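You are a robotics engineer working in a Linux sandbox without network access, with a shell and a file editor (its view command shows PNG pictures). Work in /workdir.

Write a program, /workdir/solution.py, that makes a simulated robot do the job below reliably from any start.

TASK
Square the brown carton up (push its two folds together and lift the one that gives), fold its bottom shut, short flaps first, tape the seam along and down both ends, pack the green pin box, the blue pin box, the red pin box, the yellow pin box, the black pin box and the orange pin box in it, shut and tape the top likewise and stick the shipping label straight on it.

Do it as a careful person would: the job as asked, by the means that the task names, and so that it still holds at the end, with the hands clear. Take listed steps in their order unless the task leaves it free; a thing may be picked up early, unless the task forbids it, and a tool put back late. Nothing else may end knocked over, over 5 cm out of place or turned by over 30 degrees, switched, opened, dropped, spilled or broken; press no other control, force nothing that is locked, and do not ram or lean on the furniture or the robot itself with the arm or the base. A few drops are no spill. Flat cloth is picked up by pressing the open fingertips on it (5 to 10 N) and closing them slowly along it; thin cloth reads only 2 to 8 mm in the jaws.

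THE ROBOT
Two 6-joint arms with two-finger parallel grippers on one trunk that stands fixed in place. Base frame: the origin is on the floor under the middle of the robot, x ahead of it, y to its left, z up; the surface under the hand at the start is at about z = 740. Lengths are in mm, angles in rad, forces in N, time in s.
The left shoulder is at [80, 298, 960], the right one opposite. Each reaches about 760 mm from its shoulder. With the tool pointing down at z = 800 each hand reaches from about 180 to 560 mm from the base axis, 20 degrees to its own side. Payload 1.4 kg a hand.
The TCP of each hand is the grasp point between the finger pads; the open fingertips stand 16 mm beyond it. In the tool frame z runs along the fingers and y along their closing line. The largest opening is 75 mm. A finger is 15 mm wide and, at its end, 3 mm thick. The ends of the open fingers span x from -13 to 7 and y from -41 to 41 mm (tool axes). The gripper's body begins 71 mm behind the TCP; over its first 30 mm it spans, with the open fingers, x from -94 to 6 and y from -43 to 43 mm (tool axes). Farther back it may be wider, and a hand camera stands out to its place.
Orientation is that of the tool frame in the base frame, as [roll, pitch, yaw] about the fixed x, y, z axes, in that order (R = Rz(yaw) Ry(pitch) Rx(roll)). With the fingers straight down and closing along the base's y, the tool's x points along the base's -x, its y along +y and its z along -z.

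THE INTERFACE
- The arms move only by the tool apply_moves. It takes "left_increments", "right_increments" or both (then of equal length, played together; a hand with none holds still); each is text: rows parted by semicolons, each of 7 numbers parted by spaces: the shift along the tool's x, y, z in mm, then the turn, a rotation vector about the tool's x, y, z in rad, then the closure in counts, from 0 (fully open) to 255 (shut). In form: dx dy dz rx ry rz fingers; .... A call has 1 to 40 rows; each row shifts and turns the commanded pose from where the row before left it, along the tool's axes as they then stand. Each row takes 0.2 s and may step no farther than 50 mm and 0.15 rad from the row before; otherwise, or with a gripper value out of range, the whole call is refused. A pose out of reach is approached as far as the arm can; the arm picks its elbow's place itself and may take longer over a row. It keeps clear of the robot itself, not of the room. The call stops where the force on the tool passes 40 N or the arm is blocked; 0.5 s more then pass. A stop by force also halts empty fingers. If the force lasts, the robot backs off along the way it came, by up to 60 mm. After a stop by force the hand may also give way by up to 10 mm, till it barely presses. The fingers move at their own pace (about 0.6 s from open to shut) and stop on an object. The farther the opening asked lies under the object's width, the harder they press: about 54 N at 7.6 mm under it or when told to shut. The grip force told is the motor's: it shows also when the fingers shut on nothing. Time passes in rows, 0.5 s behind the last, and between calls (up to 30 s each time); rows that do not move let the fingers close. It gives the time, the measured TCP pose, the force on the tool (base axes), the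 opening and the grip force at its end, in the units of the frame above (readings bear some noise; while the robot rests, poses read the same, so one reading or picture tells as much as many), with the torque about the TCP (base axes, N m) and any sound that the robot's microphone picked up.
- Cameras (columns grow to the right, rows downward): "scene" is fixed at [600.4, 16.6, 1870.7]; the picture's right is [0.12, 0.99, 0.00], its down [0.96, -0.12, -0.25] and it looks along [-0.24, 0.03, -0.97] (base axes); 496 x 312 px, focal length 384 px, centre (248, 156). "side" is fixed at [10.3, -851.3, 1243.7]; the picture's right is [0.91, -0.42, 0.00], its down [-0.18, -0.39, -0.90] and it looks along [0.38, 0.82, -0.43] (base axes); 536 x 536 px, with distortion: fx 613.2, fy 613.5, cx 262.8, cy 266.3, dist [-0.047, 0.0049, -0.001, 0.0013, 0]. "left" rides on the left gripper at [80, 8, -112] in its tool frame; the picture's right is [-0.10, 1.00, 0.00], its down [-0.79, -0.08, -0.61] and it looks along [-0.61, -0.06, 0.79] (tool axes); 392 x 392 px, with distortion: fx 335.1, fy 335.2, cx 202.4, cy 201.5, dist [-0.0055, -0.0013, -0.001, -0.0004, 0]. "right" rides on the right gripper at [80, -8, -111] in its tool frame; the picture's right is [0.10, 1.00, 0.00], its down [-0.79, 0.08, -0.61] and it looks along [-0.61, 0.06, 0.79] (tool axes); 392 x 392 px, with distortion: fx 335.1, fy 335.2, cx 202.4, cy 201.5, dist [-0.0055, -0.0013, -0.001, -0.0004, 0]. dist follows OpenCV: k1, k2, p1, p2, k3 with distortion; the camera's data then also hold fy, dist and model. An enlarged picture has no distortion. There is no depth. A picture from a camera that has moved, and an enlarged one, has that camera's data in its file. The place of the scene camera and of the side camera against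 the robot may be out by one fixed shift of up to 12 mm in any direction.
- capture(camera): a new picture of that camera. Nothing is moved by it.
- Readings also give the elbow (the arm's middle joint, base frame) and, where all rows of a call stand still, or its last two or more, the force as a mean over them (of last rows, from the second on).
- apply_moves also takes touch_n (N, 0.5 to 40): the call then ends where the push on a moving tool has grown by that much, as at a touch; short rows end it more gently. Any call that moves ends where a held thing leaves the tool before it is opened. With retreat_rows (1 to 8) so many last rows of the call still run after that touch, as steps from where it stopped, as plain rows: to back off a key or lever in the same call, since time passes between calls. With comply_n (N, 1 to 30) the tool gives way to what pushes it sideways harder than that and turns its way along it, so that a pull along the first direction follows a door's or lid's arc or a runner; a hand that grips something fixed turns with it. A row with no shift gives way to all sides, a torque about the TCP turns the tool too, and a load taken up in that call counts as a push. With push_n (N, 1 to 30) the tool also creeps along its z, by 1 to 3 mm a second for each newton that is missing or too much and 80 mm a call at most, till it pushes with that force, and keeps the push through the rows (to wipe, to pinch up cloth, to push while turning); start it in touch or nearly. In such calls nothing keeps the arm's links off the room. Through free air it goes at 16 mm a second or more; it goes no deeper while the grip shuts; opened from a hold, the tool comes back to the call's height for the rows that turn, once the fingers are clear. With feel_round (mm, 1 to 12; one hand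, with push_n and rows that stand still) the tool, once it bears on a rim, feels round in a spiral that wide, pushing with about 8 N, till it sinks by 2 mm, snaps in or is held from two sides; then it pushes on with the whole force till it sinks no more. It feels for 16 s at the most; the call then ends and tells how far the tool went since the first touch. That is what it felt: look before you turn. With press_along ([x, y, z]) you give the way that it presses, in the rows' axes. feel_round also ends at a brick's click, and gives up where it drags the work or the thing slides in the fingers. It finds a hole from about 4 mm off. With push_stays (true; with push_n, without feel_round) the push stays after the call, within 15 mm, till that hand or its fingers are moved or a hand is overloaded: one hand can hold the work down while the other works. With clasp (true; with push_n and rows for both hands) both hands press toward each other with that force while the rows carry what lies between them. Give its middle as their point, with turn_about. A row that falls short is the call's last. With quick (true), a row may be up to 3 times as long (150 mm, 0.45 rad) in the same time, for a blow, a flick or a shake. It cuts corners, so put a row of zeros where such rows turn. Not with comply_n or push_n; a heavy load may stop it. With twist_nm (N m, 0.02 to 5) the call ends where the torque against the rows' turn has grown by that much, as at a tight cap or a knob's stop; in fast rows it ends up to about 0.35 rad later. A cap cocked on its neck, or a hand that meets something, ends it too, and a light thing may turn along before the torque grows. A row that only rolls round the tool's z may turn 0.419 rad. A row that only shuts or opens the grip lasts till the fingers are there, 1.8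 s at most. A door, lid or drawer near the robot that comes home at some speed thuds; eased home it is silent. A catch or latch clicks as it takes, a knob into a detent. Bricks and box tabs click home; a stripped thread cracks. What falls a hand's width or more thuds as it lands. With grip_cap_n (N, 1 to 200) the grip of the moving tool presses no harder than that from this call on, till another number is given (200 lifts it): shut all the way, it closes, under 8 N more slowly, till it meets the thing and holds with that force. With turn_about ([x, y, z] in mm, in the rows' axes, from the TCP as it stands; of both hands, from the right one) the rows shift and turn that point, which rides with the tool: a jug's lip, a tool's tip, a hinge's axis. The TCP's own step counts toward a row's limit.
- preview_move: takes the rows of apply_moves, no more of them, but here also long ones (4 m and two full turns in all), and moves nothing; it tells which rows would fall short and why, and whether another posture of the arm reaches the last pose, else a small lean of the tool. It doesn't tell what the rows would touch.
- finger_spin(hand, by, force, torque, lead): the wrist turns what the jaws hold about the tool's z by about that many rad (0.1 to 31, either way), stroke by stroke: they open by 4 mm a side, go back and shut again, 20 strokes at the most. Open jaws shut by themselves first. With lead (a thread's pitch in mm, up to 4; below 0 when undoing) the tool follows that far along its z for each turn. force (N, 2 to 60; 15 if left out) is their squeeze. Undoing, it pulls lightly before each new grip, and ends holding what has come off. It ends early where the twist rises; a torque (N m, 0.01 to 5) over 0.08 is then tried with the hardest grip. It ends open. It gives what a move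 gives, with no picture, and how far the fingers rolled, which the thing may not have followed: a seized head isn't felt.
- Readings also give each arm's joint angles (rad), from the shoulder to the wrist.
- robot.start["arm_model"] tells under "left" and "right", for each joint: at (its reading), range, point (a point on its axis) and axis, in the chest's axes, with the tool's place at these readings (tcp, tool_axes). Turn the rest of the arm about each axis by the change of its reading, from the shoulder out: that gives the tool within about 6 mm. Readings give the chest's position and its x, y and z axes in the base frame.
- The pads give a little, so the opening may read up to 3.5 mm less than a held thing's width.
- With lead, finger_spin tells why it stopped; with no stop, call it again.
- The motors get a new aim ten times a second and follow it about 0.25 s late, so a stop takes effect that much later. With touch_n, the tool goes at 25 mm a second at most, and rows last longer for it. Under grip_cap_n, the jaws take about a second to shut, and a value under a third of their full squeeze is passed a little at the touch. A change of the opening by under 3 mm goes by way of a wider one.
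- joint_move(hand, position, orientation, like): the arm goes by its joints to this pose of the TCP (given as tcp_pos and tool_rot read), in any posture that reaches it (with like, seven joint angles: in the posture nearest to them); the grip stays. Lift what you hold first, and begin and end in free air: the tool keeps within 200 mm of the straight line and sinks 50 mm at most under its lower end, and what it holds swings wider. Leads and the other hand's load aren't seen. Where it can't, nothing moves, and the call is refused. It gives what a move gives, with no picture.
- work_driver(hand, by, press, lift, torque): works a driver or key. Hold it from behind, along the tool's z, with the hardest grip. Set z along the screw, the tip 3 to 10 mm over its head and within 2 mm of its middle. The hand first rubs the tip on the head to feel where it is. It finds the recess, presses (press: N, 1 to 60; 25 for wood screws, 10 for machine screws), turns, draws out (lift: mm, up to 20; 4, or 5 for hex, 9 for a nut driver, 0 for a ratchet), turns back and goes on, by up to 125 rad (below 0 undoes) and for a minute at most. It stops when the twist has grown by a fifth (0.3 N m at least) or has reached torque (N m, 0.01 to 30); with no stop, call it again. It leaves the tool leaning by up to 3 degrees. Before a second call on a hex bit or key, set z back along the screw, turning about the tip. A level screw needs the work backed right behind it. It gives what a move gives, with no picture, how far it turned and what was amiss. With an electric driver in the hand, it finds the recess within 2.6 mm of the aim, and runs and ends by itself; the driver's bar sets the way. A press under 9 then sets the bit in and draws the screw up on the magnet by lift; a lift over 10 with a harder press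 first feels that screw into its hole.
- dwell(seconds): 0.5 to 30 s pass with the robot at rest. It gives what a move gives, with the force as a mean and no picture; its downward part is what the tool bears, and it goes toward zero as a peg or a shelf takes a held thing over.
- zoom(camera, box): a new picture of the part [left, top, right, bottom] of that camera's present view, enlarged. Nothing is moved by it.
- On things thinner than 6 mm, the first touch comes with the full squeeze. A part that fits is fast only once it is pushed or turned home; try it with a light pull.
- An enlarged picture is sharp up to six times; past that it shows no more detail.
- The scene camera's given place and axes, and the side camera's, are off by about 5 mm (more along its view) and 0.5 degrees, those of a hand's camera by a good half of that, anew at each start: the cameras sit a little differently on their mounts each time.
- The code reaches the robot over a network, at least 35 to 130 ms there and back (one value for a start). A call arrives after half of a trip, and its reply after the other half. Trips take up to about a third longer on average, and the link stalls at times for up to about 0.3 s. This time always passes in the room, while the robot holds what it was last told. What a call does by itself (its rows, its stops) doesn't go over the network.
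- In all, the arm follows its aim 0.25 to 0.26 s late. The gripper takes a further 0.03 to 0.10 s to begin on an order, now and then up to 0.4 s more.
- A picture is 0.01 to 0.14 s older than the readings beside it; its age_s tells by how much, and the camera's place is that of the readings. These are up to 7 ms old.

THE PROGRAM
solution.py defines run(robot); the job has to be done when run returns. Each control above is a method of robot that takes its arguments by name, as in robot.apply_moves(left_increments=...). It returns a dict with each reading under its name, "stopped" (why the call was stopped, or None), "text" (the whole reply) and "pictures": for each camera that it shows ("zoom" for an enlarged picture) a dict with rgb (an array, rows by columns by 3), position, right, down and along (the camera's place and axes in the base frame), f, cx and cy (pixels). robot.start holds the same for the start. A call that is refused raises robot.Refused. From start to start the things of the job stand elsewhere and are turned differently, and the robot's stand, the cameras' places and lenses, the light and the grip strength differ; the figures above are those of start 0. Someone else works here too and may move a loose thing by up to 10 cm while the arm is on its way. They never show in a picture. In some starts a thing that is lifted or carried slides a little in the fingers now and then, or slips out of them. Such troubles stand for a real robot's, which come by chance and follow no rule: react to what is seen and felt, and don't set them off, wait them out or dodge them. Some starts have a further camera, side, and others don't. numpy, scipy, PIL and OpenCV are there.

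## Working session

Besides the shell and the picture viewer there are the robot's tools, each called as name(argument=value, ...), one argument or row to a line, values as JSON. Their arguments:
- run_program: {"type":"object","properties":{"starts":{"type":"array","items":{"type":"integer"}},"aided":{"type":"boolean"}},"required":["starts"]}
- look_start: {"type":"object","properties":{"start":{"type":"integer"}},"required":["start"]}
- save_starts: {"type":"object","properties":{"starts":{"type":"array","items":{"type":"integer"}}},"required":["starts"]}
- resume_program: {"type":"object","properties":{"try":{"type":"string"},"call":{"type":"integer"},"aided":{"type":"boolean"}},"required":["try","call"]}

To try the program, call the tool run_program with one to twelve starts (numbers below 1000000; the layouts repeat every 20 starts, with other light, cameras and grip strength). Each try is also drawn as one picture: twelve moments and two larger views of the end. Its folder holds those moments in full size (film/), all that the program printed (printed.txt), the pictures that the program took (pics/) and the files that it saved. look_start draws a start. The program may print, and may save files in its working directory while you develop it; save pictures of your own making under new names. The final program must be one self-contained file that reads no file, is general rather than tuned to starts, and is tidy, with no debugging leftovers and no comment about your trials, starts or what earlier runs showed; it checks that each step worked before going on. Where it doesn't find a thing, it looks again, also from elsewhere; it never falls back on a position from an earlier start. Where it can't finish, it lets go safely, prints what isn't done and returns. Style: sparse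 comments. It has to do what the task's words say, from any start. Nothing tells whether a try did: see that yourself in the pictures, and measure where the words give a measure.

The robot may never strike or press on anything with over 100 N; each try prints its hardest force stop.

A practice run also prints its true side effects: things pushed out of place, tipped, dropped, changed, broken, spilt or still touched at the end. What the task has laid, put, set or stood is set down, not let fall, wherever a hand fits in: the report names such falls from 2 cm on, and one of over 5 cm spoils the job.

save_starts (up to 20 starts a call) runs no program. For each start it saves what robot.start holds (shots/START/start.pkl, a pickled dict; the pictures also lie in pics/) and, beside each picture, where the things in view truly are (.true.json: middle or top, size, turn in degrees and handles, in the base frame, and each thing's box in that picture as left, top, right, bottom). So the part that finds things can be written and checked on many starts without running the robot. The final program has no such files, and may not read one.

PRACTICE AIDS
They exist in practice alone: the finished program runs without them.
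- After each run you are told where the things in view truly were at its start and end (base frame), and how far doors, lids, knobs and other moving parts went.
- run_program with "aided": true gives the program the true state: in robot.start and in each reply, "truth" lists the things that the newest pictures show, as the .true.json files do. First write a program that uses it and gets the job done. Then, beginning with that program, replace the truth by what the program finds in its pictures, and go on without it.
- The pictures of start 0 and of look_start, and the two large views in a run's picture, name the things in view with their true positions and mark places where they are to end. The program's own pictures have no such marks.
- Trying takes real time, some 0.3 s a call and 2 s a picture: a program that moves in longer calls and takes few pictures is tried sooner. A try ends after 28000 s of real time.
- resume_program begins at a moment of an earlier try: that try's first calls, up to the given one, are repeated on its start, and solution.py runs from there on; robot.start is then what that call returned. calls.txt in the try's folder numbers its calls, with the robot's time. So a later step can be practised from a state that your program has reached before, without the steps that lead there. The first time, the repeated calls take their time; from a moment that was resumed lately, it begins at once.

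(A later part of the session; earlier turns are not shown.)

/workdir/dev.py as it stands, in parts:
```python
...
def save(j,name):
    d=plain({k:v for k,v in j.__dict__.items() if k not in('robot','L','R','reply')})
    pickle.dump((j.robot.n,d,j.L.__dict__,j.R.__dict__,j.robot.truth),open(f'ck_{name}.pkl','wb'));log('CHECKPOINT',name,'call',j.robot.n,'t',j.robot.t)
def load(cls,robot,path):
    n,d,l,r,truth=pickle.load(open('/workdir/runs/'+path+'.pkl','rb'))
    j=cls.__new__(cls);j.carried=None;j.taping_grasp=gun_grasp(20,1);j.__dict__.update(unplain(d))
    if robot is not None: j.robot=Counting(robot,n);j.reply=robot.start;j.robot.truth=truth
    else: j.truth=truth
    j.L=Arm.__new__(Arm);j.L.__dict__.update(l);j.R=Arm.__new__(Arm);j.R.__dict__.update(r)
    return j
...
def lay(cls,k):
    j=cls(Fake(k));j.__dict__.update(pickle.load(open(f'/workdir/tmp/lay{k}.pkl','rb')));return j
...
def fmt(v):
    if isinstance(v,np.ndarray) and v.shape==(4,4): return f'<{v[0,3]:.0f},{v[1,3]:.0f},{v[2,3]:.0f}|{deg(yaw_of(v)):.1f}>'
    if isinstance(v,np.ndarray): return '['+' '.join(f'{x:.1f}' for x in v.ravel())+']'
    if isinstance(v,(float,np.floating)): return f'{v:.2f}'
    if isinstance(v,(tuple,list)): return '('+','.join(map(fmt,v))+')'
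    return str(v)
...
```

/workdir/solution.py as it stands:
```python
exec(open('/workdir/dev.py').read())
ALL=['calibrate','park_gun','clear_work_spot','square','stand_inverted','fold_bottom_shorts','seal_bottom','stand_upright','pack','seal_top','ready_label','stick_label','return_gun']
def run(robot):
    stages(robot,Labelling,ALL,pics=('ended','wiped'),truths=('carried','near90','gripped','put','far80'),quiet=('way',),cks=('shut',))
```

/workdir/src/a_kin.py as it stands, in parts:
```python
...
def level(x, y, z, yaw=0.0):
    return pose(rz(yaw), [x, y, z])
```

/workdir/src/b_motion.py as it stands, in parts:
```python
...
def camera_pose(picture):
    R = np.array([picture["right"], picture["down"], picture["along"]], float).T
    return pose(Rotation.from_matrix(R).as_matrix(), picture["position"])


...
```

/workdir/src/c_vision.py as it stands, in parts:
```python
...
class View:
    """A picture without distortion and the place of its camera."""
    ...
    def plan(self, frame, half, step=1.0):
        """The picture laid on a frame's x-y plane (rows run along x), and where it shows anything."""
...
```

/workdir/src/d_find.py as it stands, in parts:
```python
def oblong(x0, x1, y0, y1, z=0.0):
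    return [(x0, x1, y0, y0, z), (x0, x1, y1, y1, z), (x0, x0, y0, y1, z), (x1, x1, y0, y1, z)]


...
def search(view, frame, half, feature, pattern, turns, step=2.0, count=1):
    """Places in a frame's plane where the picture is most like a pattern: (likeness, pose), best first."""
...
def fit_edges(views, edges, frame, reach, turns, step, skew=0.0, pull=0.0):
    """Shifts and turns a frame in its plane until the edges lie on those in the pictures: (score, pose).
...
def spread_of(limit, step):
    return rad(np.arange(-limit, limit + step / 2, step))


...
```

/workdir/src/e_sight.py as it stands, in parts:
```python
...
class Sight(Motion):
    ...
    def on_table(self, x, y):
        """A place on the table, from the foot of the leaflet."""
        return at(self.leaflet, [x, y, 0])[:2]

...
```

```bash
cd /workdir; cat > tmp/t1.py <<'E'
exec(open('/workdir/dev.py').read())
import json
def lv(n,run='059_start49'):
    d=json.load(open(f'runs/{run}/pics/{n}_zoom.json'));d['rgb']=np.array(Image.open(f'runs/{run}/pics/{n}_zoom.png').convert('RGB'));return View(d,camera_pose(d))
j=lay(Labelling,9)
v=lv('008');m=j.on_table(-150,-520);print(v.T,v.f,v.rgb.shape)
(l,lab),_=search(v, level(*m[:2], TABLE + 75), (230,180), paleness, LABEL_PATTERN, rad(np.arange(-150, -30, 5)), step=3, count=2)
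for r in (6,10,16):
    s,f=fit_edges([v], LABEL_EDGES, lab, r, spread_of(5, 1), 0.7);print(r,s,fmt(f))
rgb,_=v.plan(lab,(90,110),0.25);im=rgb.astype(np.uint8).copy()
cv2.rectangle(im,(440-228,360-152),(440+228,360+152),(255,0,0),1);Image.fromarray(im).save('tmp/m.png')
E
python3 tmp/t1.py
```

```text
[[   0.3    0.9   -0.2  458.6]
 [   1.    -0.3    0.1   17.6]
 [   0.    -0.2   -1.  1858.6]
 [   0.     0.     0.     1. ]] 916.5 (312, 496, 3)
6 0.2331273396809896 <252,-450,815|-80.6>
10 0.2331273255524812 <252,-450,815|-80.6>
16 0.2331273114239728 <252,-450,815|-80.6>
```

View /workdir/tmp/m.png

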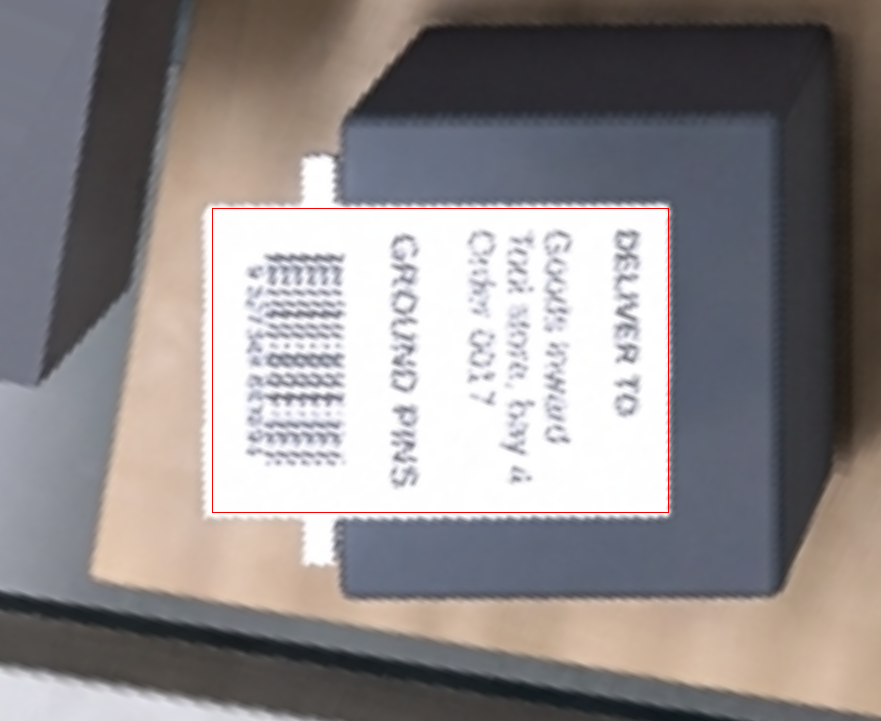

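```bash
cd /workdir; cat > tmp/t1.py <<'E'
exec(open('/workdir/dev.py').read())
import json,glob
def lv(n,run):
    d=json.load(open(f'{run}/pics/{n}_zoom.json'));d['rgb']=np.array(Image.open(f'{run}/pics/{n}_zoom.png').convert('RGB'));return View(d,camera_pose(d))
for run in sorted(glob.glob('runs/05[89]_start*')):
    k=int(run.split('start')[1])%20;j=lay(Labelling,k)
    n=sorted(glob.glob(run+'/pics/*zoom.png'))[3].split('/')[-1][:3]
    v=lv(n,run);m=j.on_table(-150,-520);out=[]
    for l,lab in search(v, level(*m[:2], TABLE + 75), (230,180), paleness, LABEL_PATTERN, rad(np.arange(-150, -30, 5)), step=3, count=2):
        out+=[f'| {l:.2f}']+[f'{fit_edges([v], E, lab, 6, spread_of(5, 1), st)[0]:.2f}' for E,st in ((LABEL_EDGES,.7),(oblong(-38.5,38.5,-57.5,57.5),.7),(oblong(-38.5,38.5,-57.5,57.5),1.1),(oblong(-38.5,38.5,-57.5,57.5),1.5))]
    print(run[5:],*out)
E
python3 tmp/t1.py; grep -h " label " runs/05[389]*/log.txt | cut -c1-80; cat tmp/dry_new.txt | cut -c1-220
```

```text
058_start20 | 0.92 0.62 0.68 0.69 0.69 | 0.62 0.09 0.09 0.10 0.11
058_start21 | 0.92 0.57 0.63 0.65 0.66 | 0.55 0.10 0.11 0.18 0.23
058_start22 | 0.93 0.34 0.52 0.56 0.58 | 0.55 -0.05 -0.05 0.00 0.05
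058_start23 | 0.94 0.56 0.64 0.67 0.70 | 0.69 -0.04 -0.04 -0.02 0.01
058_start24 | 0.95 0.59 0.67 0.69 0.69 | 0.63 0.01 0.01 0.07 0.11
058_start25 | 0.92 0.46 0.59 0.63 0.65 | 0.55 0.27 0.31 0.36 0.42
058_start26 | 0.95 0.64 0.67 0.69 0.69 | 0.56 -0.03 -0.02 0.02 0.07
058_start27 | 0.92 0.60 0.64 0.67 0.68 | 0.66 0.12 0.12 0.14 0.15
058_start28 | 0.90 0.71 0.72 0.73 0.72 | 0.66 0.11 0.11 0.12 0.13
058_start29 | 0.93 0.60 0.68 0.69 0.68 | 0.52 0.07 0.07 0.09 0.10
058_start30 | 0.92 0.66 0.67 0.69 0.68 | 0.65 0.10 0.10 0.15 0.19
058_start31 | 0.93 0.58 0.62 0.66 0.67 | 0.65 0.04 0.04 0.07 0.09
059_start40 | 0.91 0.63 0.65 0.68 0.67 | 0.64 0.13 0.13 0.15 0.16
059_start42 | 0.92 0.68 0.71 0.71 0.71 | 0.74 0.02 0.02 0.06 0.09
059_start44 | 0.92 0.27 0.50 0.58 0.64 | 0.67 0.13 0.13 0.15 0.16
059_start46 | 0.95 0.58 0.60 0.65 0.66 | 0.56 0.30 0.31 0.37 0.41
059_start49 | 0.93 0.23 0.49 0.58 0.61 | 0.77 0.16 0.16 0.18 0.18
059_start50 | 0.92 0.56 0.61 0.65 0.66 | 0.60 0.36 0.40 0.43 0.47
059_start51 | 0.92 0.33 0.53 0.60 0.62 | 0.55 0.21 0.28 0.34 0.40
059_start53 | 0.92 0.57 0.65 0.67 0.68 | 0.56 0.08 0.08 0.10 0.11
059_start54 | 0.89 0.33 0.57 0.61 0.66 | 0.54 0.10 0.10 0.12 0.13
059_start55 | 0.93 0.64 0.61 0.67 0.66 | 0.52 0.31 0.30 0.37 0.40
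059_start56 | 0.93 0.58 0.59 0.64 0.65 | 0.71 0.04 0.04 0.09 0.14
059_start59 | 0.90 0.48 0.63 0.67 0.66 | 0.56 0.11 0.10 0.18 0.25
1163s #671 label 0.69 <9,3,0|-1.2> 
1243s #785 failed the label was not found C[418, -34, 790] yaw-89 tilt90 gun[259
1263s #800 failed the label was not found C[418, -34, 790] yaw-89 tilt90 gun[259
GAVE UP in stick_label the label was not found
1123s #691 label 0.64 <-1,6,0|-0.3> 
1178s #703 label 0.64 <7,13,0|-1.4> 
1096s #657 label 0.64 <5,2,0|-0.7> 
1365s #821 label 0.67 <-0,8,0|0.2> 
1184s #740 label 0.63 <5,1,0|-0.5> 
GAVE UP in calibrate the label was not found
1136s #690 label 0.63 <2,9,0|-0.4> 
1213s #720 label 0.66 <-10,2,0|-0.8> 
1035s #630 failed the label was not found C[415, -31, 790] yaw-88 tilt90 gun[527
1043s #636 label 0.06 <-30,-24,0|-0.4> 
1115s #679 label 0.62 <1,5,0|-0.5> 
```

```bash
cd /workdir; sed -n 139,168p runs/059_start42/log.txt | cut -c1-150 | grep -v "locate\|boxseen"; for s in 40 44 46 50 51 54; do echo $s; grep -B1 " put " runs/059_start$s/log.txt | grep "put\|STOP" | cut -c1-70; done; ls runs/059_start42/s*
```

```text
732s #428 gripped black 43.40 C[404, 8, 790] yaw-51 tilt90 gun[174, -513, 769] yaw-5 tilt0 leftW=88
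745s #436 put [-0.3 -19.4 1.8] [-2.2 2.3 4.4] C[404, 8, 790] yaw-51 tilt90 backW=92 rightW=88
749s #439 failed the pin box does not go into its place C[405, 8, 790] yaw-51 tilt90 backW=92 leftW=88 rightW=88 box[412, -81, 762]t0 box[354, -7, 762
780s #462 gripped black 43.50 C[405, 8, 790] yaw-51 tilt90 gun[174, -513, 769] yaw-5 tilt0 leftW=88
793s #469 put [1.0 -15.5 1.4] [0.6 -0.2 6.4] C[405, 8, 790] yaw-51 tilt90 backW=92 leftW=88
796s #472 failed the pin box does not go into its place C[405, 8, 790] yaw-51 tilt90 backW=92 leftW=88 rightW=88 box[412, -81, 762]t0 box[354, -7, 761
826s #494 gripped black 43.60 C[405, 8, 790] yaw-51 tilt90 gun[174, -513, 769] yaw-5 tilt0 leftW=88
839s #502 put [-1.3 -17.7 2.2] [-1.4 0.7 3.2] C[405, 8, 790] yaw-51 tilt90 backW=92 rightW=88
843s #505 failed the pin box does not go into its place C[405, 8, 790] yaw-51 tilt90 backW=92 leftW=88 rightW=88 box[412, -81, 762]t0 box[354, -7, 761
872s #527 gripped black 43.50 C[405, 8, 790] yaw-51 tilt90 gun[174, -513, 769] yaw-5 tilt0 leftW=88
884s #534 put [1.0 -17.8 2.1] [-0.5 -0.1 4.4] C[405, 8, 790] yaw-51 tilt90 backW=92 leftW=88
888s #537 failed the pin box does not go into its place C[405, 8, 790] yaw-51 tilt90 backW=92 leftW=88 rightW=88 box[412, -81, 762]t0 box[355, -7, 761
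917s #559 gripped black 43.60 C[405, 8, 790] yaw-51 tilt90 gun[174, -513, 769] yaw-5 tilt0 leftW=88
929s #565 put [-1.4 -17.8 2.0] [-1.6 1.0 4.5] C[405, 8, 790] yaw-51 tilt90 backW=92 rightW=88
933s #568 failed the pin box does not go into its place C[405, 8, 790] yaw-51 tilt90 backW=92 leftW=88 rightW=88 box[412, -81, 762]t0 box[355, -7, 761
962s #590 gripped black 43.10 C[405, 8, 790] yaw-51 tilt90 gun[174, -513, 769] yaw-5 tilt0 leftW=88
974s #598 put [1.1 -13.2 0.3] [0.2 0.9 5.1] C[405, 8, 790] yaw-51 tilt90 backW=92 leftW=88
40
565s #323 put [-2.0 5.4 -2.3] [-0.8 -0.3 -0.5] C[430, 45, 790] yaw-46 
597s #346 put [-1.6 3.5 -2.3] [-0.7 0.1 -0.2] C[430, 46, 790] yaw-46 t
632s #370 put [1.2 3.6 -2.2] [0.7 -0.7 -0.8] C[430, 46, 790] yaw-46 ti
666s #392 put [0.9 7.1 -6.1] [0.7 0.2 0.2] C[428, 44, 790] yaw-45 tilt
697s #414 put [-0.6 2.0 -3.2] [-0.7 0.5 -0.2] C[425, 43, 790] yaw-45 t
752s #455 put [0.4 2.4 -2.5] [-0.6 0.2 -1.7] C[425, 43, 790] yaw-45 ti
44
738s #412 put [2.9 4.6 -2.9] [0.3 0.7 -1.1] C[394, -9, 790] yaw-54 til
776s #434 put [-2.0 2.1 -2.9] [0.5 -0.1 -0.5] C[392, -11, 790] yaw-54 
810s #457 put [-0.9 3.8 -3.8] [0.0 -0.1 -0.4] C[395, -9, 790] yaw-54 t
866s #496 put [1.4 3.5 -3.3] [0.6 -1.0 -0.1] C[396, -8, 790] yaw-54 ti
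899s #516 put [0.2 0.5 -2.8] [0.0 -1.8 1.8] C[396, -8, 790] yaw-54 til
955s #556 put [0.8 1.7 -2.4] [0.4 -0.5 2.5] C[397, -7, 790] yaw-53 til
46
592s #351 put [-2.2 0.5 -1.8] [0.6 -0.1 0.9] C[402, 9, 790] yaw-52 til
640s #386 put [1.7 1.3 -2.2] [-0.6 1.0 -0.5] C[404, 8, 790] yaw-52 til
672s #407 put [-1.3 3.3 -2.6] [0.4 -0.1 -0.6] C[402, 6, 790] yaw-51 ti
708s #430 put [2.0 3.2 -4.9] [0.3 0.2 0.3] C[403, 7, 790] yaw-50 tilt9
743s #453 put [-0.2 0.9 -3.6] [-0.1 -0.2 0.0] C[401, 5, 790] yaw-50 ti
869s #553 put [2.5 1.4 -3.1] [0.9 -0.9 -1.6] C[401, 1, 790] yaw-50 til
50
628s #381 put [-0.2 4.1 -3.0] [-0.5 -0.2 -0.8] C[402, 10, 790] yaw-52 
659s #400 put [-0.7 5.8 -4.4] [0.1 0.4 0.1] C[402, 10, 790] yaw-52 til
696s #424 put [3.5 2.4 -0.4] [0.2 0.1 -1.9] C[402, 10, 790] yaw-52 til
728s #445 put [1.2 6.1 -6.1] [0.2 -0.7 -0.1] C[400, 8, 790] yaw-52 til
760s #466 put [0.1 5.6 -4.3] [0.1 -0.7 -0.6] C[398, 7, 790] yaw-52 til
794s #488 put [0.9 4.3 -4.0] [-0.5 -0.3 -1.6] C[398, 7, 790] yaw-52 ti
51
592s #343 put [-1.3 3.6 -3.4] [-1.1 0.9 0.4] C[430, 42, 790] yaw-46 ti
626s #364 put [-1.0 3.2 -4.1] [-0.1 0.6 -0.2] C[432, 44, 790] yaw-45 t
662s #386 put [1.7 3.7 -3.5] [-1.0 1.2 -0.4] C[433, 44, 790] yaw-45 ti
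747s #447 put [1.6 4.1 -2.2] [-1.5 0.9 -0.9] C[432, 43, 790] yaw-45 ti
802s #487 put [1.0 3.1 -4.5] [1.2 -0.6 2.9] C[429, 42, 790] yaw-44 til
834s #507 put [-0.7 -0.7 -0.0] [0.4 0.1 3.8] C[429, 42, 790] yaw-44 ti
54
587s #351 put [1.8 4.5 -5.4] [0.1 0.5 -0.8] C[402, 14, 790] yaw-52 til
623s #373 put [-3.3 4.7 -4.8] [-0.5 0.4 -0.6] C[400, 10, 790] yaw-52 t
678s #411 put [1.7 6.4 -8.0] [-0.6 -0.4 -1.0] C[401, 10, 790] yaw-52 t
710s #434 put [-2.1 3.2 -5.3] [-0.6 -0.1 0.0] C[396, 9, 790] yaw-52 ti
741s #455 put [-3.3 4.2 -10.3] [0.8 -2.8 4.9] C[396, 9, 790] yaw-51 ti
777s #477 put [-0.1 -2.5 -5.1] [-0.9 0.4 4.4] C[396, 10, 790] yaw-51 t
runs/059_start42/s01_locate.png
runs/059_start42/s02_ended_side.png
runs/059_start42/s03_failed_side.png
runs/059_start42/s04_failed.png
runs/059_start42/s05_failed_side.png
runs/059_start42/s06_failed.png
runs/059_start42/s07_failed_side.png
runs/059_start42/s08_failed.png
runs/059_start42/s09_failed_side.png
runs/059_start42/s10_failed.png
runs/059_start42/s11_failed_side.png
runs/059_start42/s12_failed.png
runs/059_start42/s13_failed_side.png
runs/059_start42/s14_failed.png
runs/059_start42/s15_locate.png
runs/059_start42/s16_ended_side.png
runs/059_start42/s17_wiped_side.png
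runs/059_start42/solution.py
```

```bash
cd /workdir; for f in runs/04[6-9]*/log.txt runs/05*/log.txt; do awk -v f=$f '/boxseen/{b=$0} /gripped/{g=$0} /STOP/&&/left the tool|held/{print substr(f,6,11), "|", substr(g,1,28), "|", substr($0,1,70); want=1} /failed/&&(want||/pin box/){s=$0; sub(/ C\[.*gun[^b]*/," ",s); print "      ", substr(s,1,230); want=0}' $f; done | grep -v "does not go" | cut -c1-235 | tail -80
```

```text
053_start17 |  |    STOP 126 stopped in row 2 (left hand): the held thing left the tool
053_start17 | 699s #425 gripped black 44.6 |    STOP 433 stopped in row 2 (left hand): the held thing left the tool
       710s #435 failed stopped in row 2 (left hand): the held thing left the tool; the commanded pose is now the  box[508, 49, 762]t0 box[477, -3, 762]t0 box[441, 93, 761]t4 box[412, 42, 761]t4 box[389, 420, 755]t0 box[616, 351, 755]t
053_start18 | 100s #62 gripped red 43.40 C |    STOP 131 stopped in row 1 (right hand): the held thing left the too
056_start16 |  |    STOP 168 stopped in row 1 (left hand): the held thing left the tool
056_start16 |  |    STOP 169 stopped in row 2 (left hand): the held thing left the tool
057_start10 | 116s #77 gripped black 43.50 |    STOP 187 stopped in row 1 (left hand): the held thing left the tool
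057_start10 | 116s #77 gripped black 43.50 |    STOP 188 stopped in row 2 (left hand): the held thing left the tool
057_start15 | 90s #59 gripped red 43.40  |    STOP 147 stopped in row 1 (left hand): the held thing left the tool
057_start17 |  |    STOP 140 stopped in row 1 (right hand): the held thing left the too
057_start17 |  |    STOP 141 stopped in row 2 (right hand): the held thing left the too
058_start20 | 544s #315 gripped green 43.7 |    STOP 316 stopped in row 8 (left hand): the held thing left the tool
       546s #318 failed stopped in row 8 (left hand): the held thing left the tool; the commanded pose is now the  C[432, 47, 790] yaw-45 tilt90 leftW=88 box[323, 339, 777]t90 box[354, 459, 755]t0 box[396, 262, 755]t0 box[507, 438, 755
       563s #333 failed the green pin box was not found C[432, 47, 790] yaw-45 tilt90 leftW=88 box[323, 339, 777]t90 box[354, 459, 755]t0 box[396, 262, 755]t0 box[507, 438, 755]t0 box[524, 306, 755]t0 box[601, 437, 755]t0
       578s #345 failed the green pin box was not found C[432, 47, 790] yaw-45 tilt90 leftW=88 box[323, 339, 777]t90 box[354, 459, 755]t0 box[396, 262, 755]t0 box[507, 438, 755]t0 box[524, 306, 755]t0 box[601, 437, 755]t0
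       593s #357 failed the green pin box was not found C[432, 47, 790] yaw-45 tilt90 leftW=88 box[323, 339, 777]t90 box[354, 459, 755]t0 box[396, 262, 755]t0 box[507, 438, 755]t0 box[524, 306, 755]t0 box[601, 437, 755]t0
058_start21 |  |    STOP 122 stopped in row 1 (right hand): the held thing left the too
058_start21 |  |    STOP 123 stopped in row 2 (right hand): the held thing left the too
       537s #318 failed the green pin box is not where it was C[421, 39, 790] yaw-46 tilt90 leftW=88 box[653, 331, 755]t0 box[545, 404, 755]t0 box[390, 318, 755]t0 box[310, 333, 755]t0 box[514, 267, 755]t0 box[433, 435, 755]t0
058_start22 | 696s #427 gripped green 43.8 |    STOP 458 stopped in row 3 (left hand): the held thing left the tool
       738s #460 failed stopped in row 3 (left hand): the held thing left the tool; the commanded pose is now the  box[251, 230, 755]t0 box[357, 432, 755]t0 box[356, 272, 755]t0 box[234, 397, 755]t0 box[459, 279, 755]t0 box[470, 378, 7
058_start24 |  |    STOP 143 stopped in row 1 (right hand): the held thing left the too
058_start24 |  |    STOP 144 stopped in row 2 (right hand): the held thing left the too
       436s #246 failed the tape did not come off in one piece bf=96 leftW=88 box[208, 188, 755]t0 box[288, 354, 755]t0 box[316, 188, 755]t0 box[529, 259, 755]t0 box[435, 201, 755]t0 box[562, 366, 755]t0
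       756s #442 failed the blue pin box was missed C[419, -19, 790] yaw-55 tilt90 backW=92 leftW=88 box[415, -100, 762]t0 box[248, 194, 755]t0 box[252, 316, 755]t0 box[337, 275, 755]t0 box[484, 204, 755]t0 box[426, 346, 755]t0
       780s #456 failed the blue pin box was missed C[420, -20, 790] yaw-55 tilt90 backW=92 leftW=88 box[415, -100, 762]t0 box[247, 200, 755]t0 box[252, 316, 755]t0 box[337, 275, 755]t0 box[484, 204, 755]t0 box[426, 346, 755]t0
       804s #471 failed the blue pin box was missed C[420, -20, 790] yaw-55 tilt90 backW=92 leftW=88 ltf=13 box[415, -100, 762]t0 box[249, 200, 755]t0 box[252, 316, 755]t0 box[337, 275, 755]t0 box[484, 204, 755]t0 box[426, 346, 755]t0
058_start28 |  |    STOP 135 stopped in row 1 (right hand): the held thing left the too
       330s #187 failed the tape gun slipped from the fingers bf=96 leftW=88 rbf=95 box[439, 248, 755]t0 box[300, 286, 755]t0 box[569, 325, 755]t0 box[329, 424, 755]t0 box[523, 459, 755]t0 box[602, 427, 755]t0
058_start28 |  |    STOP 188 stopped in row 1 (right hand): the held thing left the too
       359s #205 failed the tape gun slipped from the fingers bf=96 leftW=88 rbf=94 box[439, 248, 755]t0 box[300, 286, 755]t0 box[569, 325, 755]t0 box[329, 424, 755]t0 box[523, 459, 755]t0 box[602, 427, 755]t0
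058_start28 |  |    STOP 206 stopped in row 1 (right hand): the held thing left the too
       434s #253 failed the tape did not take bf=96 rbf=94 rightW=88 box[439, 248, 755]t0 box[300, 286, 755]t0 box[569, 325, 755]t0 box[329, 424, 755]t0 box[523, 459, 755]t0 box[602, 427, 755]t0
058_start29 |  |    STOP 139 stopped in row 1 (left hand): the held thing left the tool
058_start29 |  |    STOP 140 stopped in row 2 (right hand): the held thing left the too
       312s #176 failed the near flap does not lie flat C[301, -189, 869] yaw-55 tilt90 backW=92 lbf=95 leftW=88 rbf=95 rightW=88 box[315, 465, 755]t0 box[385, 287, 755]t0 box[436, 457, 755]t0 box[298, 385, 755]t0 box[250, 300, 755]t0 
058_start30 | 756s #456 gripped blue 43.80 |    STOP 473 stopped in row 3 (left hand): the held thing left the tool
       785s #475 failed stopped in row 3 (left hand): the held thing left the tool; the commanded pose is now the  C[400, 10, 790] yaw-52 tilt90 backW=92 leftW=88 box[404, -75, 762]t0 box[264, 216, 755]t0 box[418, 352, 755]t0 box[319, 
058_start31 |  |    STOP 125 stopped in row 1 (left hand): the held thing left the tool
058_start31 |  |    STOP 126 stopped in row 1 (left hand): the held thing left the tool
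059_start40 |  |    STOP 132 stopped in row 1 (right hand): the held thing left the too
       833s #503 failed the near flap does not lie flat C[446, -62, 790] yaw-49 tilt90 btf=82 box[454, -143, 762]t0 box[393, -79, 761]t4 box[407, -184, 762]t0 box[346, -122, 761]t4 box[414, -106, 792]t0 box[368, -144, 792]t0
059_start42 |  |    STOP 150 stopped in row 1 (left hand): the held thing left the tool
059_start42 |  |    STOP 151 stopped in row 2 (left hand): the held thing left the tool
059_start44 | 693s #378 gripped green 44.9 |    STOP 386 stopped in row 2 (left hand): the held thing left the tool
       705s #388 failed stopped in row 2 (left hand): the held thing left the tool; the commanded pose is now the  box[405, 373, 755]t0 box[288, 354, 755]t0 box[316, 188, 755]t0 box[529, 259, 755]t0 box[435, 201, 755]t0 box[562, 366, 7
059_start46 | 118s #77 gripped green 43.40 |    STOP 160 stopped in row 1 (right hand): the held thing left the too
059_start46 | 118s #77 gripped green 43.40 |    STOP 161 stopped in row 2 (right hand): the held thing left the too
       608s #364 failed the blue pin box is not where it was C[403, 10, 790] yaw-52 tilt90 leftW=88 box[408, -75, 762]t0 box[250, 159, 755]t0 box[309, 316, 755]t0 box[521, 259, 755]t0 box[408, 312, 755]t0 box[334, 217, 755]t0
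059_start46 | 762s #466 gripped orange 43. |    STOP 467 stopped in row 13 (left hand): the held thing left the too
       765s #469 failed stopped in row 13 (left hand): the held thing left the tool; the commanded pose is now the C[401, 5, 790] yaw-50 tilt90 backW=92 leftW=88 box[408, -78, 762]t0 box[359, -116, 762]t0 box[351, -11, 761]t4 box[303, 
       786s #486 failed the hand met something over the orange pin box C[401, 1, 790] yaw-50 tilt90 backW=92 leftW=88 box[408, -82, 762]t0 box[360, -120, 762]t0 box[351, -15, 761]t4 box[303, -58, 761]t4 box[373, -43, 792]t0 box[312, 12
       809s #504 failed the orange pin box slipped from the fingers C[401, 1, 790] yaw-50 tilt90 backW=92 leftW=88 box[408, -82, 762]t0 box[360, -120, 762]t0 box[351, -15, 761]t4 box[303, -58, 761]t4 box[373, -43, 792]t0 box[302, 126, 
059_start46 | 809s #502 gripped orange 13. |    STOP 505 stopped in row 1 (left hand): the held thing left the tool
059_start46 | 832s #521 gripped orange 44. |    STOP 529 stopped in row 2 (left hand): the held thing left the tool
       842s #531 failed stopped in row 2 (left hand): the held thing left the tool; the commanded pose is now the  C[401, 1, 790] yaw-50 tilt90 leftW=88 box[408, -82, 762]t0 box[360, -120, 762]t0 box[351, -16, 761]t4 box[303, -59, 761]
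       114s #78 failed the black pin box is not where it was box[309, 196, 755]t0 box[227, 318, 755]t0 box[417, 356, 755]t0 box[320, 297, 755]t0 box[442, 108, 755]t0 box[519, 273, 755]t0
       712s #422 failed the yellow pin box slipped from the fingers C[432, 43, 790] yaw-45 tilt90 leftW=88 box[445, -38, 762]t0 box[382, 23, 762]t5 box[403, -84, 762]t0 box[408, 240, 755]t0 box[450, 342, 755]t0 box[510, 435, 755]t0
059_start51 | 712s #420 gripped yellow 0.2 |    STOP 423 stopped in row 1 (left hand): the held thing left the tool
059_start51 | 767s #460 gripped black 43.4 |    STOP 461 stopped in row 8 (left hand): the held thing left the tool
       770s #463 failed stopped in row 8 (left hand): the held thing left the tool; the commanded pose is now the  C[429, 42, 790] yaw-44 tilt90 leftW=88 box[443, -39, 762]t0 box[380, 22, 762]t5 box[402, -85, 762]t0 box[337, -26, 762]t
059_start53 | 578s #329 gripped blue 43.40 |    STOP 330 stopped in row 30 (left hand): the held thing left the too
       585s #332 failed stopped in row 30 (left hand): the held thing left the tool; the commanded pose is now the C[405, 6, 790] yaw-52 tilt90 leftW=88 box[405, -80, 762]t0 box[408, 149, 755]t0 box[352, 324, 755]t0 box[429, 436, 755]t
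       603s #348 failed the blue pin box was not found box[405, -80, 762]t0 box[408, 149, 755]t0 box[352, 324, 755]t0 box[429, 436, 755]t0 box[471, 329, 755]t0 box[538, 463, 755]t0
       619s #359 failed the blue pin box was not found box[405, -80, 762]t0 box[408, 149, 755]t0 box[352, 324, 755]t0 box[429, 436, 755]t0 box[471, 329, 755]t0 box[538, 463, 755]t0
       635s #370 failed the blue pin box was not found box[405, -80, 762]t0 box[408, 149, 755]t0 box[352, 324, 755]t0 box[429, 436, 755]t0 box[471, 329, 755]t0 box[538, 463, 755]t0
       651s #381 failed the blue pin box was not found box[405, -80, 762]t0 box[408, 149, 755]t0 box[352, 324, 755]t0 box[429, 436, 755]t0 box[471, 329, 755]t0 box[538, 463, 755]t0
       667s #392 failed the blue pin box was not found box[405, -80, 762]t0 box[408, 149, 755]t0 box[352, 324, 755]t0 box[429, 436, 755]t0 box[471, 329, 755]t0 box[538, 463, 755]t0
059_start54 | 542s #317 gripped green 44.5 |    STOP 325 stopped in row 2 (left hand): the held thing left the tool
       551s #327 failed stopped in row 2 (left hand): the held thing left the tool; the commanded pose is now the  C[401, 15, 790] yaw-52 tilt90 backW=92 leftW=88 box[278, 216, 755]t0 box[342, 446, 755]t0 box[415, 240, 755]t0 box[308, 
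       645s #389 failed the red pin box slipped from the fingers C[401, 10, 790] yaw-52 tilt90 leftW=88 box[351, -108, 762]t0 box[404, -74, 762]t0 box[404, 242, 755]t0 box[308, 320, 755]t0 box[234, 413, 755]t0 box[512, 358, 755]t0
059_start54 | 645s #387 gripped red 33.70  |    STOP 390 stopped in row 1 (left hand): the held thing left the tool
       1035s #630 failed the label was not found box[306, -98, 762]t0 box[369, -102, 762]t0 box[302, -17, 761]t4 box[363, -12, 761]t4 box[367, -47, 792]t0 box[304, -49, 792]t0
059_start59 | 728s #419 gripped black 43.5 |    STOP 420 stopped in row 16 (left hand): the held thing left the too
       732s #422 failed stopped in row 16 (left hand): the held thing left the tool; the commanded pose is now the C[418, 16, 790] yaw-48 tilt90 leftW=88 box[424, -66, 762]t0 box[367, -3, 762]t5 box[381, -110, 762]t0 box[322, -46, 762]
       750s #438 failed the black pin box was not found C[418, 16, 790] yaw-48 tilt90 box[424, -66, 762]t0 box[367, -3, 762]t5 box[381, -110, 762]t0 box[322, -46, 762]t5 box[442, 260, 755]t0 box[598, 459, 755]t0
       768s #450 failed the black pin box was not found C[418, 16, 790] yaw-48 tilt90 box[424, -66, 762]t0 box[367, -3, 762]t5 box[381, -110, 762]t0 box[322, -46, 762]t5 box[442, 260, 755]t0 box[598, 459, 755]t0
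       786s #462 failed the black pin box was not found C[418, 16, 790] yaw-48 tilt90 box[424, -66, 762]t0 box[367, -3, 762]t5 box[381, -110, 762]t0 box[322, -46, 762]t5 box[442, 260, 755]t0 box[598, 459, 755]t0
       804s #474 failed the black pin box was not found C[418, 16, 790] yaw-48 tilt90 box[424, -66, 762]t0 box[367, -3, 762]t5 box[381, -110, 762]t0 box[322, -46, 762]t5 box[442, 260, 755]t0 box[598, 459, 755]t0
       822s #486 failed the black pin box was not found C[418, 16, 790] yaw-48 tilt90 box[424, -66, 762]t0 box[367, -3, 762]t5 box[381, -110, 762]t0 box[322, -46, 762]t5 box[442, 260, 755]t0 box[598, 459, 755]t0
```

```bash
cd /workdir; cat tmp/dry_new.txt | cut -c1-200
```

```text
(no output)
```

```bash
cd /workdir; for s in 40 42 44 46 50 51 54; do echo $s; grep "near90\|far80\|far90\| shut \|pressed down" runs/059_start$s/log.txt | cut -c1-170 | sed 's/gun\[[^t]*tilt[0-9]*//; s/tilt90//; s/[a-z]*W=[0-9]*//g'; done; cat tmp/dry_new.txt | cut -c1-200
```

```text
40
298s #161 far80 [6.5 43.9 181.1] C[300, -154, 869] yaw-49   lbf=96  rbf=95
300s #162 far90 [27.4 45.0 181.4] 
309s #167 near90 [26.6 44.3 181.8] [-25.8 -60.5 178.8] C[299, -155, 869] yaw-49   lbf=96  rbf=95 
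313s #169 shut [2.9 44.6 181.0] 
822s #495 far80 [-3.1 83.1 103.2] C[446, -62, 790] yaw-49 
824s #496 far90 [25.1 83.3 102.0] 
833s #501 near90 [24.9 83.7 101.3] [-23.6 -16.4 111.2] C[446, -62, 790] yaw-49  btf=82
863s #516 far80 [20.8 93.5 101.6] C[448, -61, 790] yaw-49  btf=45
865s #517 far90 [21.5 93.4 101.1] 
873s #522 near90 [21.9 92.9 101.5] [-24.8 -22.6 99.7] C[448, -61, 790] yaw-49 
877s #524 shut [-2.3 93.2 100.8] 
42
318s #181 far80 [2.4 39.5 181.2] C[272, -187, 869] yaw-58   lbf=97  rbf=96
320s #182 far90 [26.3 40.5 182.0] 
328s #187 near90 [25.1 40.3 182.3] [-24.6 -60.4 180.2] C[272, -188, 869] yaw-58   lbf=97  rbf=96 
332s #189 shut [-0.7 40.7 181.5] 
1077s #657 far80 [1.0 78.0 103.6] C[423, -103, 790] yaw-57 
1079s #658 far90 [25.2 79.7 102.1] 
1088s #663 near90 [24.4 79.9 101.0] [-32.4 -18.3 114.3] C[423, -103, 790] yaw-57  btf=77
1118s #678 far80 [20.1 93.1 102.9] C[423, -103, 790] yaw-57  btf=41
1120s #679 far90 [20.5 93.6 101.9] 
1129s #684 near90 [20.5 93.1 101.4] [-23.8 -24.0 107.8] C[423, -103, 790] yaw-57 
1132s #686 shut [-3.7 93.5 102.0] 
44
299s #165 far80 [7.7 41.6 184.5] C[261, -200, 869] yaw-60   lbf=96  rbf=96
301s #166 far90 [26.6 42.6 184.6] 
310s #171 near90 [26.3 42.6 184.6] [-24.8 -58.9 181.2] C[260, -200, 869] yaw-60   lbf=96  rbf=96 
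313s #173 shut [0.2 42.5 184.9] 
398s #216 pressed down [-1.4 38.0 186.4] 
445s #239 pressed down [-3.4 40.8 186.3] 
1025s #595 far80 [3.1 76.9 106.7] C[418, -134, 790] yaw-61   
1028s #596 far90 [31.8 78.2 105.3] 
1036s #601 near90 [30.7 77.8 104.7] [-89.2 -2.3 101.4] C[418, -134, 790] yaw-61   btf=20 
1040s #603 shut [8.3 78.4 103.8] 
1160s #666 pressed down [0.7 39.0 106.2] 
1274s #728 pressed down [-2.0 41.9 105.0] 
1386s #788 pressed down [-2.4 38.6 106.1] 
1492s #843 pressed down [-0.2 38.6 105.5] 
1603s #903 pressed down [-1.9 37.7 105.7] 
1714s #962 pressed down [-0.8 37.8 106.4] 
46
326s #189 far80 [7.5 36.4 181.8] C[276, -189, 869] yaw-58   lbf=96  rbf=95
328s #190 far90 [32.4 38.3 182.6] 
337s #195 near90 [33.3 38.3 181.8] [-26.4 -61.1 180.2] C[276, -189, 869] yaw-58   lbf=96  rbf=95 
340s #197 shut [5.5 38.1 181.6] 
959s #604 far80 [1.0 78.1 104.0] C[427, -103, 790] yaw-56 
961s #605 far90 [27.7 80.1 102.4] 
970s #610 near90 [27.8 79.9 102.4] [-26.1 -14.2 101.1] C[427, -103, 790] yaw-56 
974s #612 shut [2.3 80.0 102.4] 
50
369s #219 far80 [10.5 39.7 181.5] C[274, -179, 869] yaw-60   lbf=96  rbf=95
371s #220 far90 [37.9 40.8 182.9] 
379s #225 near90 [36.8 41.1 181.7] [-26.8 -58.5 182.4] C[272, -180, 869] yaw-60   lbf=96  rbf=95 
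383s #227 shut [9.8 41.0 181.3] 
868s #529 far80 [1.2 78.8 103.3] C[423, -99, 790] yaw-57   
870s #530 far90 [26.8 80.4 101.9] 
879s #535 near90 [28.0 80.8 101.8] [-35.3 -18.9 145.9] C[424, -96, 790] yaw-55   btf=66 
909s #550 far80 [21.4 91.2 103.1] C[424, -95, 790] yaw-55   btf=36 
910s #551 far90 [23.4 91.7 101.9] 
919s #556 near90 [22.2 91.8 101.8] [-17.6 -22.2 103.0] C[424, -95, 790] yaw-55    
923s #558 shut [-2.5 91.5 102.1] 
51
320s #183 far80 [6.8 39.1 183.6] C[306, -154, 869] yaw-51   lbf=98  rbf=96
322s #184 far90 [31.4 40.3 184.5] 
331s #189 near90 [30.0 40.3 183.3] [-24.7 -59.6 179.3] C[304, -156, 869] yaw-51   lbf=97  rbf=96 
335s #191 shut [6.5 39.8 184.4] 
908s #547 far80 [0.5 74.6 105.4] C[452, -61, 790] yaw-50   
910s #548 far90 [29.4 75.8 104.1] 
919s #553 near90 [29.6 75.7 104.1] [-25.8 -15.1 112.5] C[452, -61, 790] yaw-50   btf=82 
977s #583 far80 [20.2 91.0 104.7] C[431, -80, 790] yaw-52   btf=45 
979s #584 far90 [21.5 90.7 104.5] 
988s #589 near90 [21.5 91.0 104.3] [-26.2 -21.4 103.9] C[431, -80, 790] yaw-52   
992s #591 shut [-1.7 91.2 104.3] 
54
280s #159 far80 [8.2 42.3 185.5] C[289, -170, 869] yaw-52   lbf=98  rbf=96
282s #160 far90 [22.4 42.8 185.8] 
291s #165 near90 [21.8 43.0 185.7] [-24.4 -62.5 181.2] C[290, -170, 869] yaw-53   lbf=97  rbf=96 
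294s #167 shut [-1.4 42.8 185.3] 
845s #514 far80 [3.2 77.0 106.5] C[432, -78, 790] yaw-54   
848s #515 far90 [27.5 79.2 105.5] 
856s #520 near90 [27.1 79.2 104.8] [-25.9 -14.8 110.3] C[432, -78, 790] yaw-53   btf=85 
860s #522 shut [0.9 79.6 105.2] 
```

```bash
cd /workdir; sed -n '/ shut \[0.2/,/CHECKPOINT seal_bottom/p' runs/059_start44/log.txt | cut -c1-190 | head -60; cat tmp/dry_new.txt | cut -c1-200
```

```text
313s #173 shut [0.2 42.5 184.9] 
317s #175 locate 0 (0.21) 0.00 <328,-154,740|29.5> from <336,-156,740|28.1> C[260, -200, 869] yaw-60 tilt90 backW=92 lbf=96 leftW=88 rbf=96
327s #180 above 0.24 True 
350s #192 roll -92 12 [-19.5 -117.3 -12.2] [9.7 14.0 0.0] 1 
351s #193 roll -92 12 [-22.8 -118.4 -16.7] [14.0 14.0 0.0] 1 
351s #195 failed the roller did not meet the flaps C[261, -200, 869] yaw-60 tilt90 backW=92 gun[378, -289, 1027] yaw-89 tilt82 lbf=96 leftW=88 rbf=96 box[208, 188, 755]t0 box[288, 354, 755]t
   SOUND 196 ['heard: snap']
385s #210 locate 0 (0.39) 0.00 <328,-150,740|29.0> from <328,-154,740|29.5> C[260, -195, 869] yaw-60 tilt90 bbf=53 fbf=53 gun[194, -551, 769] yaw-14 tilt0 rbf=95
398s #216 pressed down [-1.4 38.0 186.4] 
409s #221 above 0.13 True 
   STOP 222 stopped in row 4 (right hand): the force on the tool changed by as muc [-0.1, 0.8, 3.2] [0.4, -0.4, 1.0]
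412s #224 failed the hand met something over the tape gun C[268, -209, 869] yaw-60 tilt90 backW=92 bbf=74 fbf=74 gun[194, -564, 769] yaw12 tilt0 lbf=96 leftW=88 rbf=95 box[208, 188, 755]t0 b
430s #231 locate 0 (0.40) 0.00 <337,-162,740|29.9> from <328,-150,740|29.0> C[268, -209, 869] yaw-60 tilt90 bbf=53 fbf=53 gun[193, -564, 769] yaw12 tilt0 rbf=95
445s #239 pressed down [-3.4 40.8 186.3] 
454s #245 above 1.00 True 
474s #255 roll -92 12 [-2.0 -90.9 10.7] [1.0 -0.7 0.0] 3 
475s #256 roll -92 12 [-1.0 -91.5 10.5] [1.5 -1.0 0.0] 3 
476s #257 roll -100 28 [5.9 -102.6 27.8] [1.5 -1.0 0.0] 3 
478s #258 roll -145 20 [-1.6 -141.7 14.4] [1.5 -1.0 0.0] 3 
   SOUND 259 ['heard: snap']
480s #259 roll -145 -52.00 [0.6 -144.0 -47.3] [1.1 -1.6 -2.8] 3 
481s #260 roll -127 -52.00 [3.0 -134.2 -50.4] [-0.4 -1.6 -3.8] 0 
483s #261 roll -125 -52.00 [-0.0 -124.0 -52.4] [-0.3 0.0 -3.6] 0 
484s #262 roll -125 -38 [0.9 -123.8 -42.7] [-0.8 0.0 -0.8] 1 
486s #263 roll -125 -25 [0.4 -123.2 -27.4] [-1.0 0.0 0.7] 2 
487s #264 roll -125 -13 [0.3 -123.2 -13.3] [-1.1 0.0 0.8] 3 
487s #264 wall 
488s #265 roll -125 -13 [-0.3 -121.9 -12.7] [-1.0 0.0 0.7] 3 
489s #266 roll -125 -13 [-0.5 -124.1 -11.9] [-0.8 0.0 -0.0] 3 
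490s #267 roll -124 6 [-1.1 -125.0 2.7] [-0.2 0.0 2.0] 3 
491s #268 roll -114 15 [-0.7 -118.3 12.3] [0.2 2.6 3.6] 3 
493s #269 roll -104 15 [3.1 -106.9 18.9] [-1.6 4.3 1.2] 3 
494s #270 roll -104 12 [-2.1 -102.2 12.3] [-0.6 3.2 0.0] 4 
495s #271 roll -104 12 [-2.3 -101.8 12.0] [0.6 1.9 0.0] 4 
497s #272 roll -80 12 [-1.0 -78.3 11.7] [1.1 0.9 0.0] 5 
498s #273 roll -55 12 [0.5 -55.9 12.4] [0.8 1.4 0.0] 6 
498s #273 started 
499s #274 clasp (55,1.50,1.30,0) 1.00 
511s #278 roll -15 12 [2.2 -10.2 12.6] [-0.2 -1.5 0.0] 8 
513s #279 roll 25 12 [2.9 26.3 11.9] [-1.7 -2.2 0.0] 9 
516s #280 roll 55 12 [1.1 53.4 10.8] [-2.2 -1.2 0.0] 10 
518s #281 roll 80 12 [-0.5 75.1 10.0] [-2.0 1.7 0.0] 11 
520s #282 roll 93 12 [0.2 90.1 10.2] [-2.1 3.4 0.0] 12 
521s #283 roll 103 12 [0.5 104.0 11.0] [-2.3 2.9 0.0] 13 
521s #283 laid 
522s #284 roll 103 12 [-0.3 103.2 10.6] [-2.2 2.7 0.0] 13 
523s #285 roll 103 12 [-0.7 102.8 10.9] [-1.9 2.8 0.0] 13 
524s #286 roll 120 12 [-0.6 113.8 10.7] [-1.6 6.6 0.0] 13 
525s #287 roll 130 2 [-0.5 126.1 1.8] [-1.3 8.9 0.1] 13 
526s #288 roll 130 -10 [2.2 134.3 -5.6] [-2.6 6.4 -2.5] 13 
528s #289 roll 127 -10 [-0.9 129.3 -13.8] [-2.2 0.0 -0.3] 13 
529s #290 roll 127 -10 [-3.3 128.5 -15.3] [-0.5 0.0 2.9] 14 
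530s #291 roll 127 -26 [1.2 129.6 -23.1] [-1.1 0.0 1.2] 14 
532s #292 roll 127 -42 [0.8 129.3 -41.0] [-1.5 0.0 0.6] 15 
534s #293 roll 127 -54.00 [0.9 129.6 -54.3] [-2.0 0.0 0.8] 1 
534s #293 down 
   SOUND 294 ['heard: snap']
536s #294 roll 127 -52.00 [0.6 127.6 -52.4] [-2.3 0.0 1.0] 1 
537s #295 roll 138 -52.00 [-2.8 131.8 -54.3] [-0.6 3.7 2.4] 1 
539s #296 roll 150 -10 [0.2 149.4 -12.8] [-0.7 4.1 4.1] 1 
```

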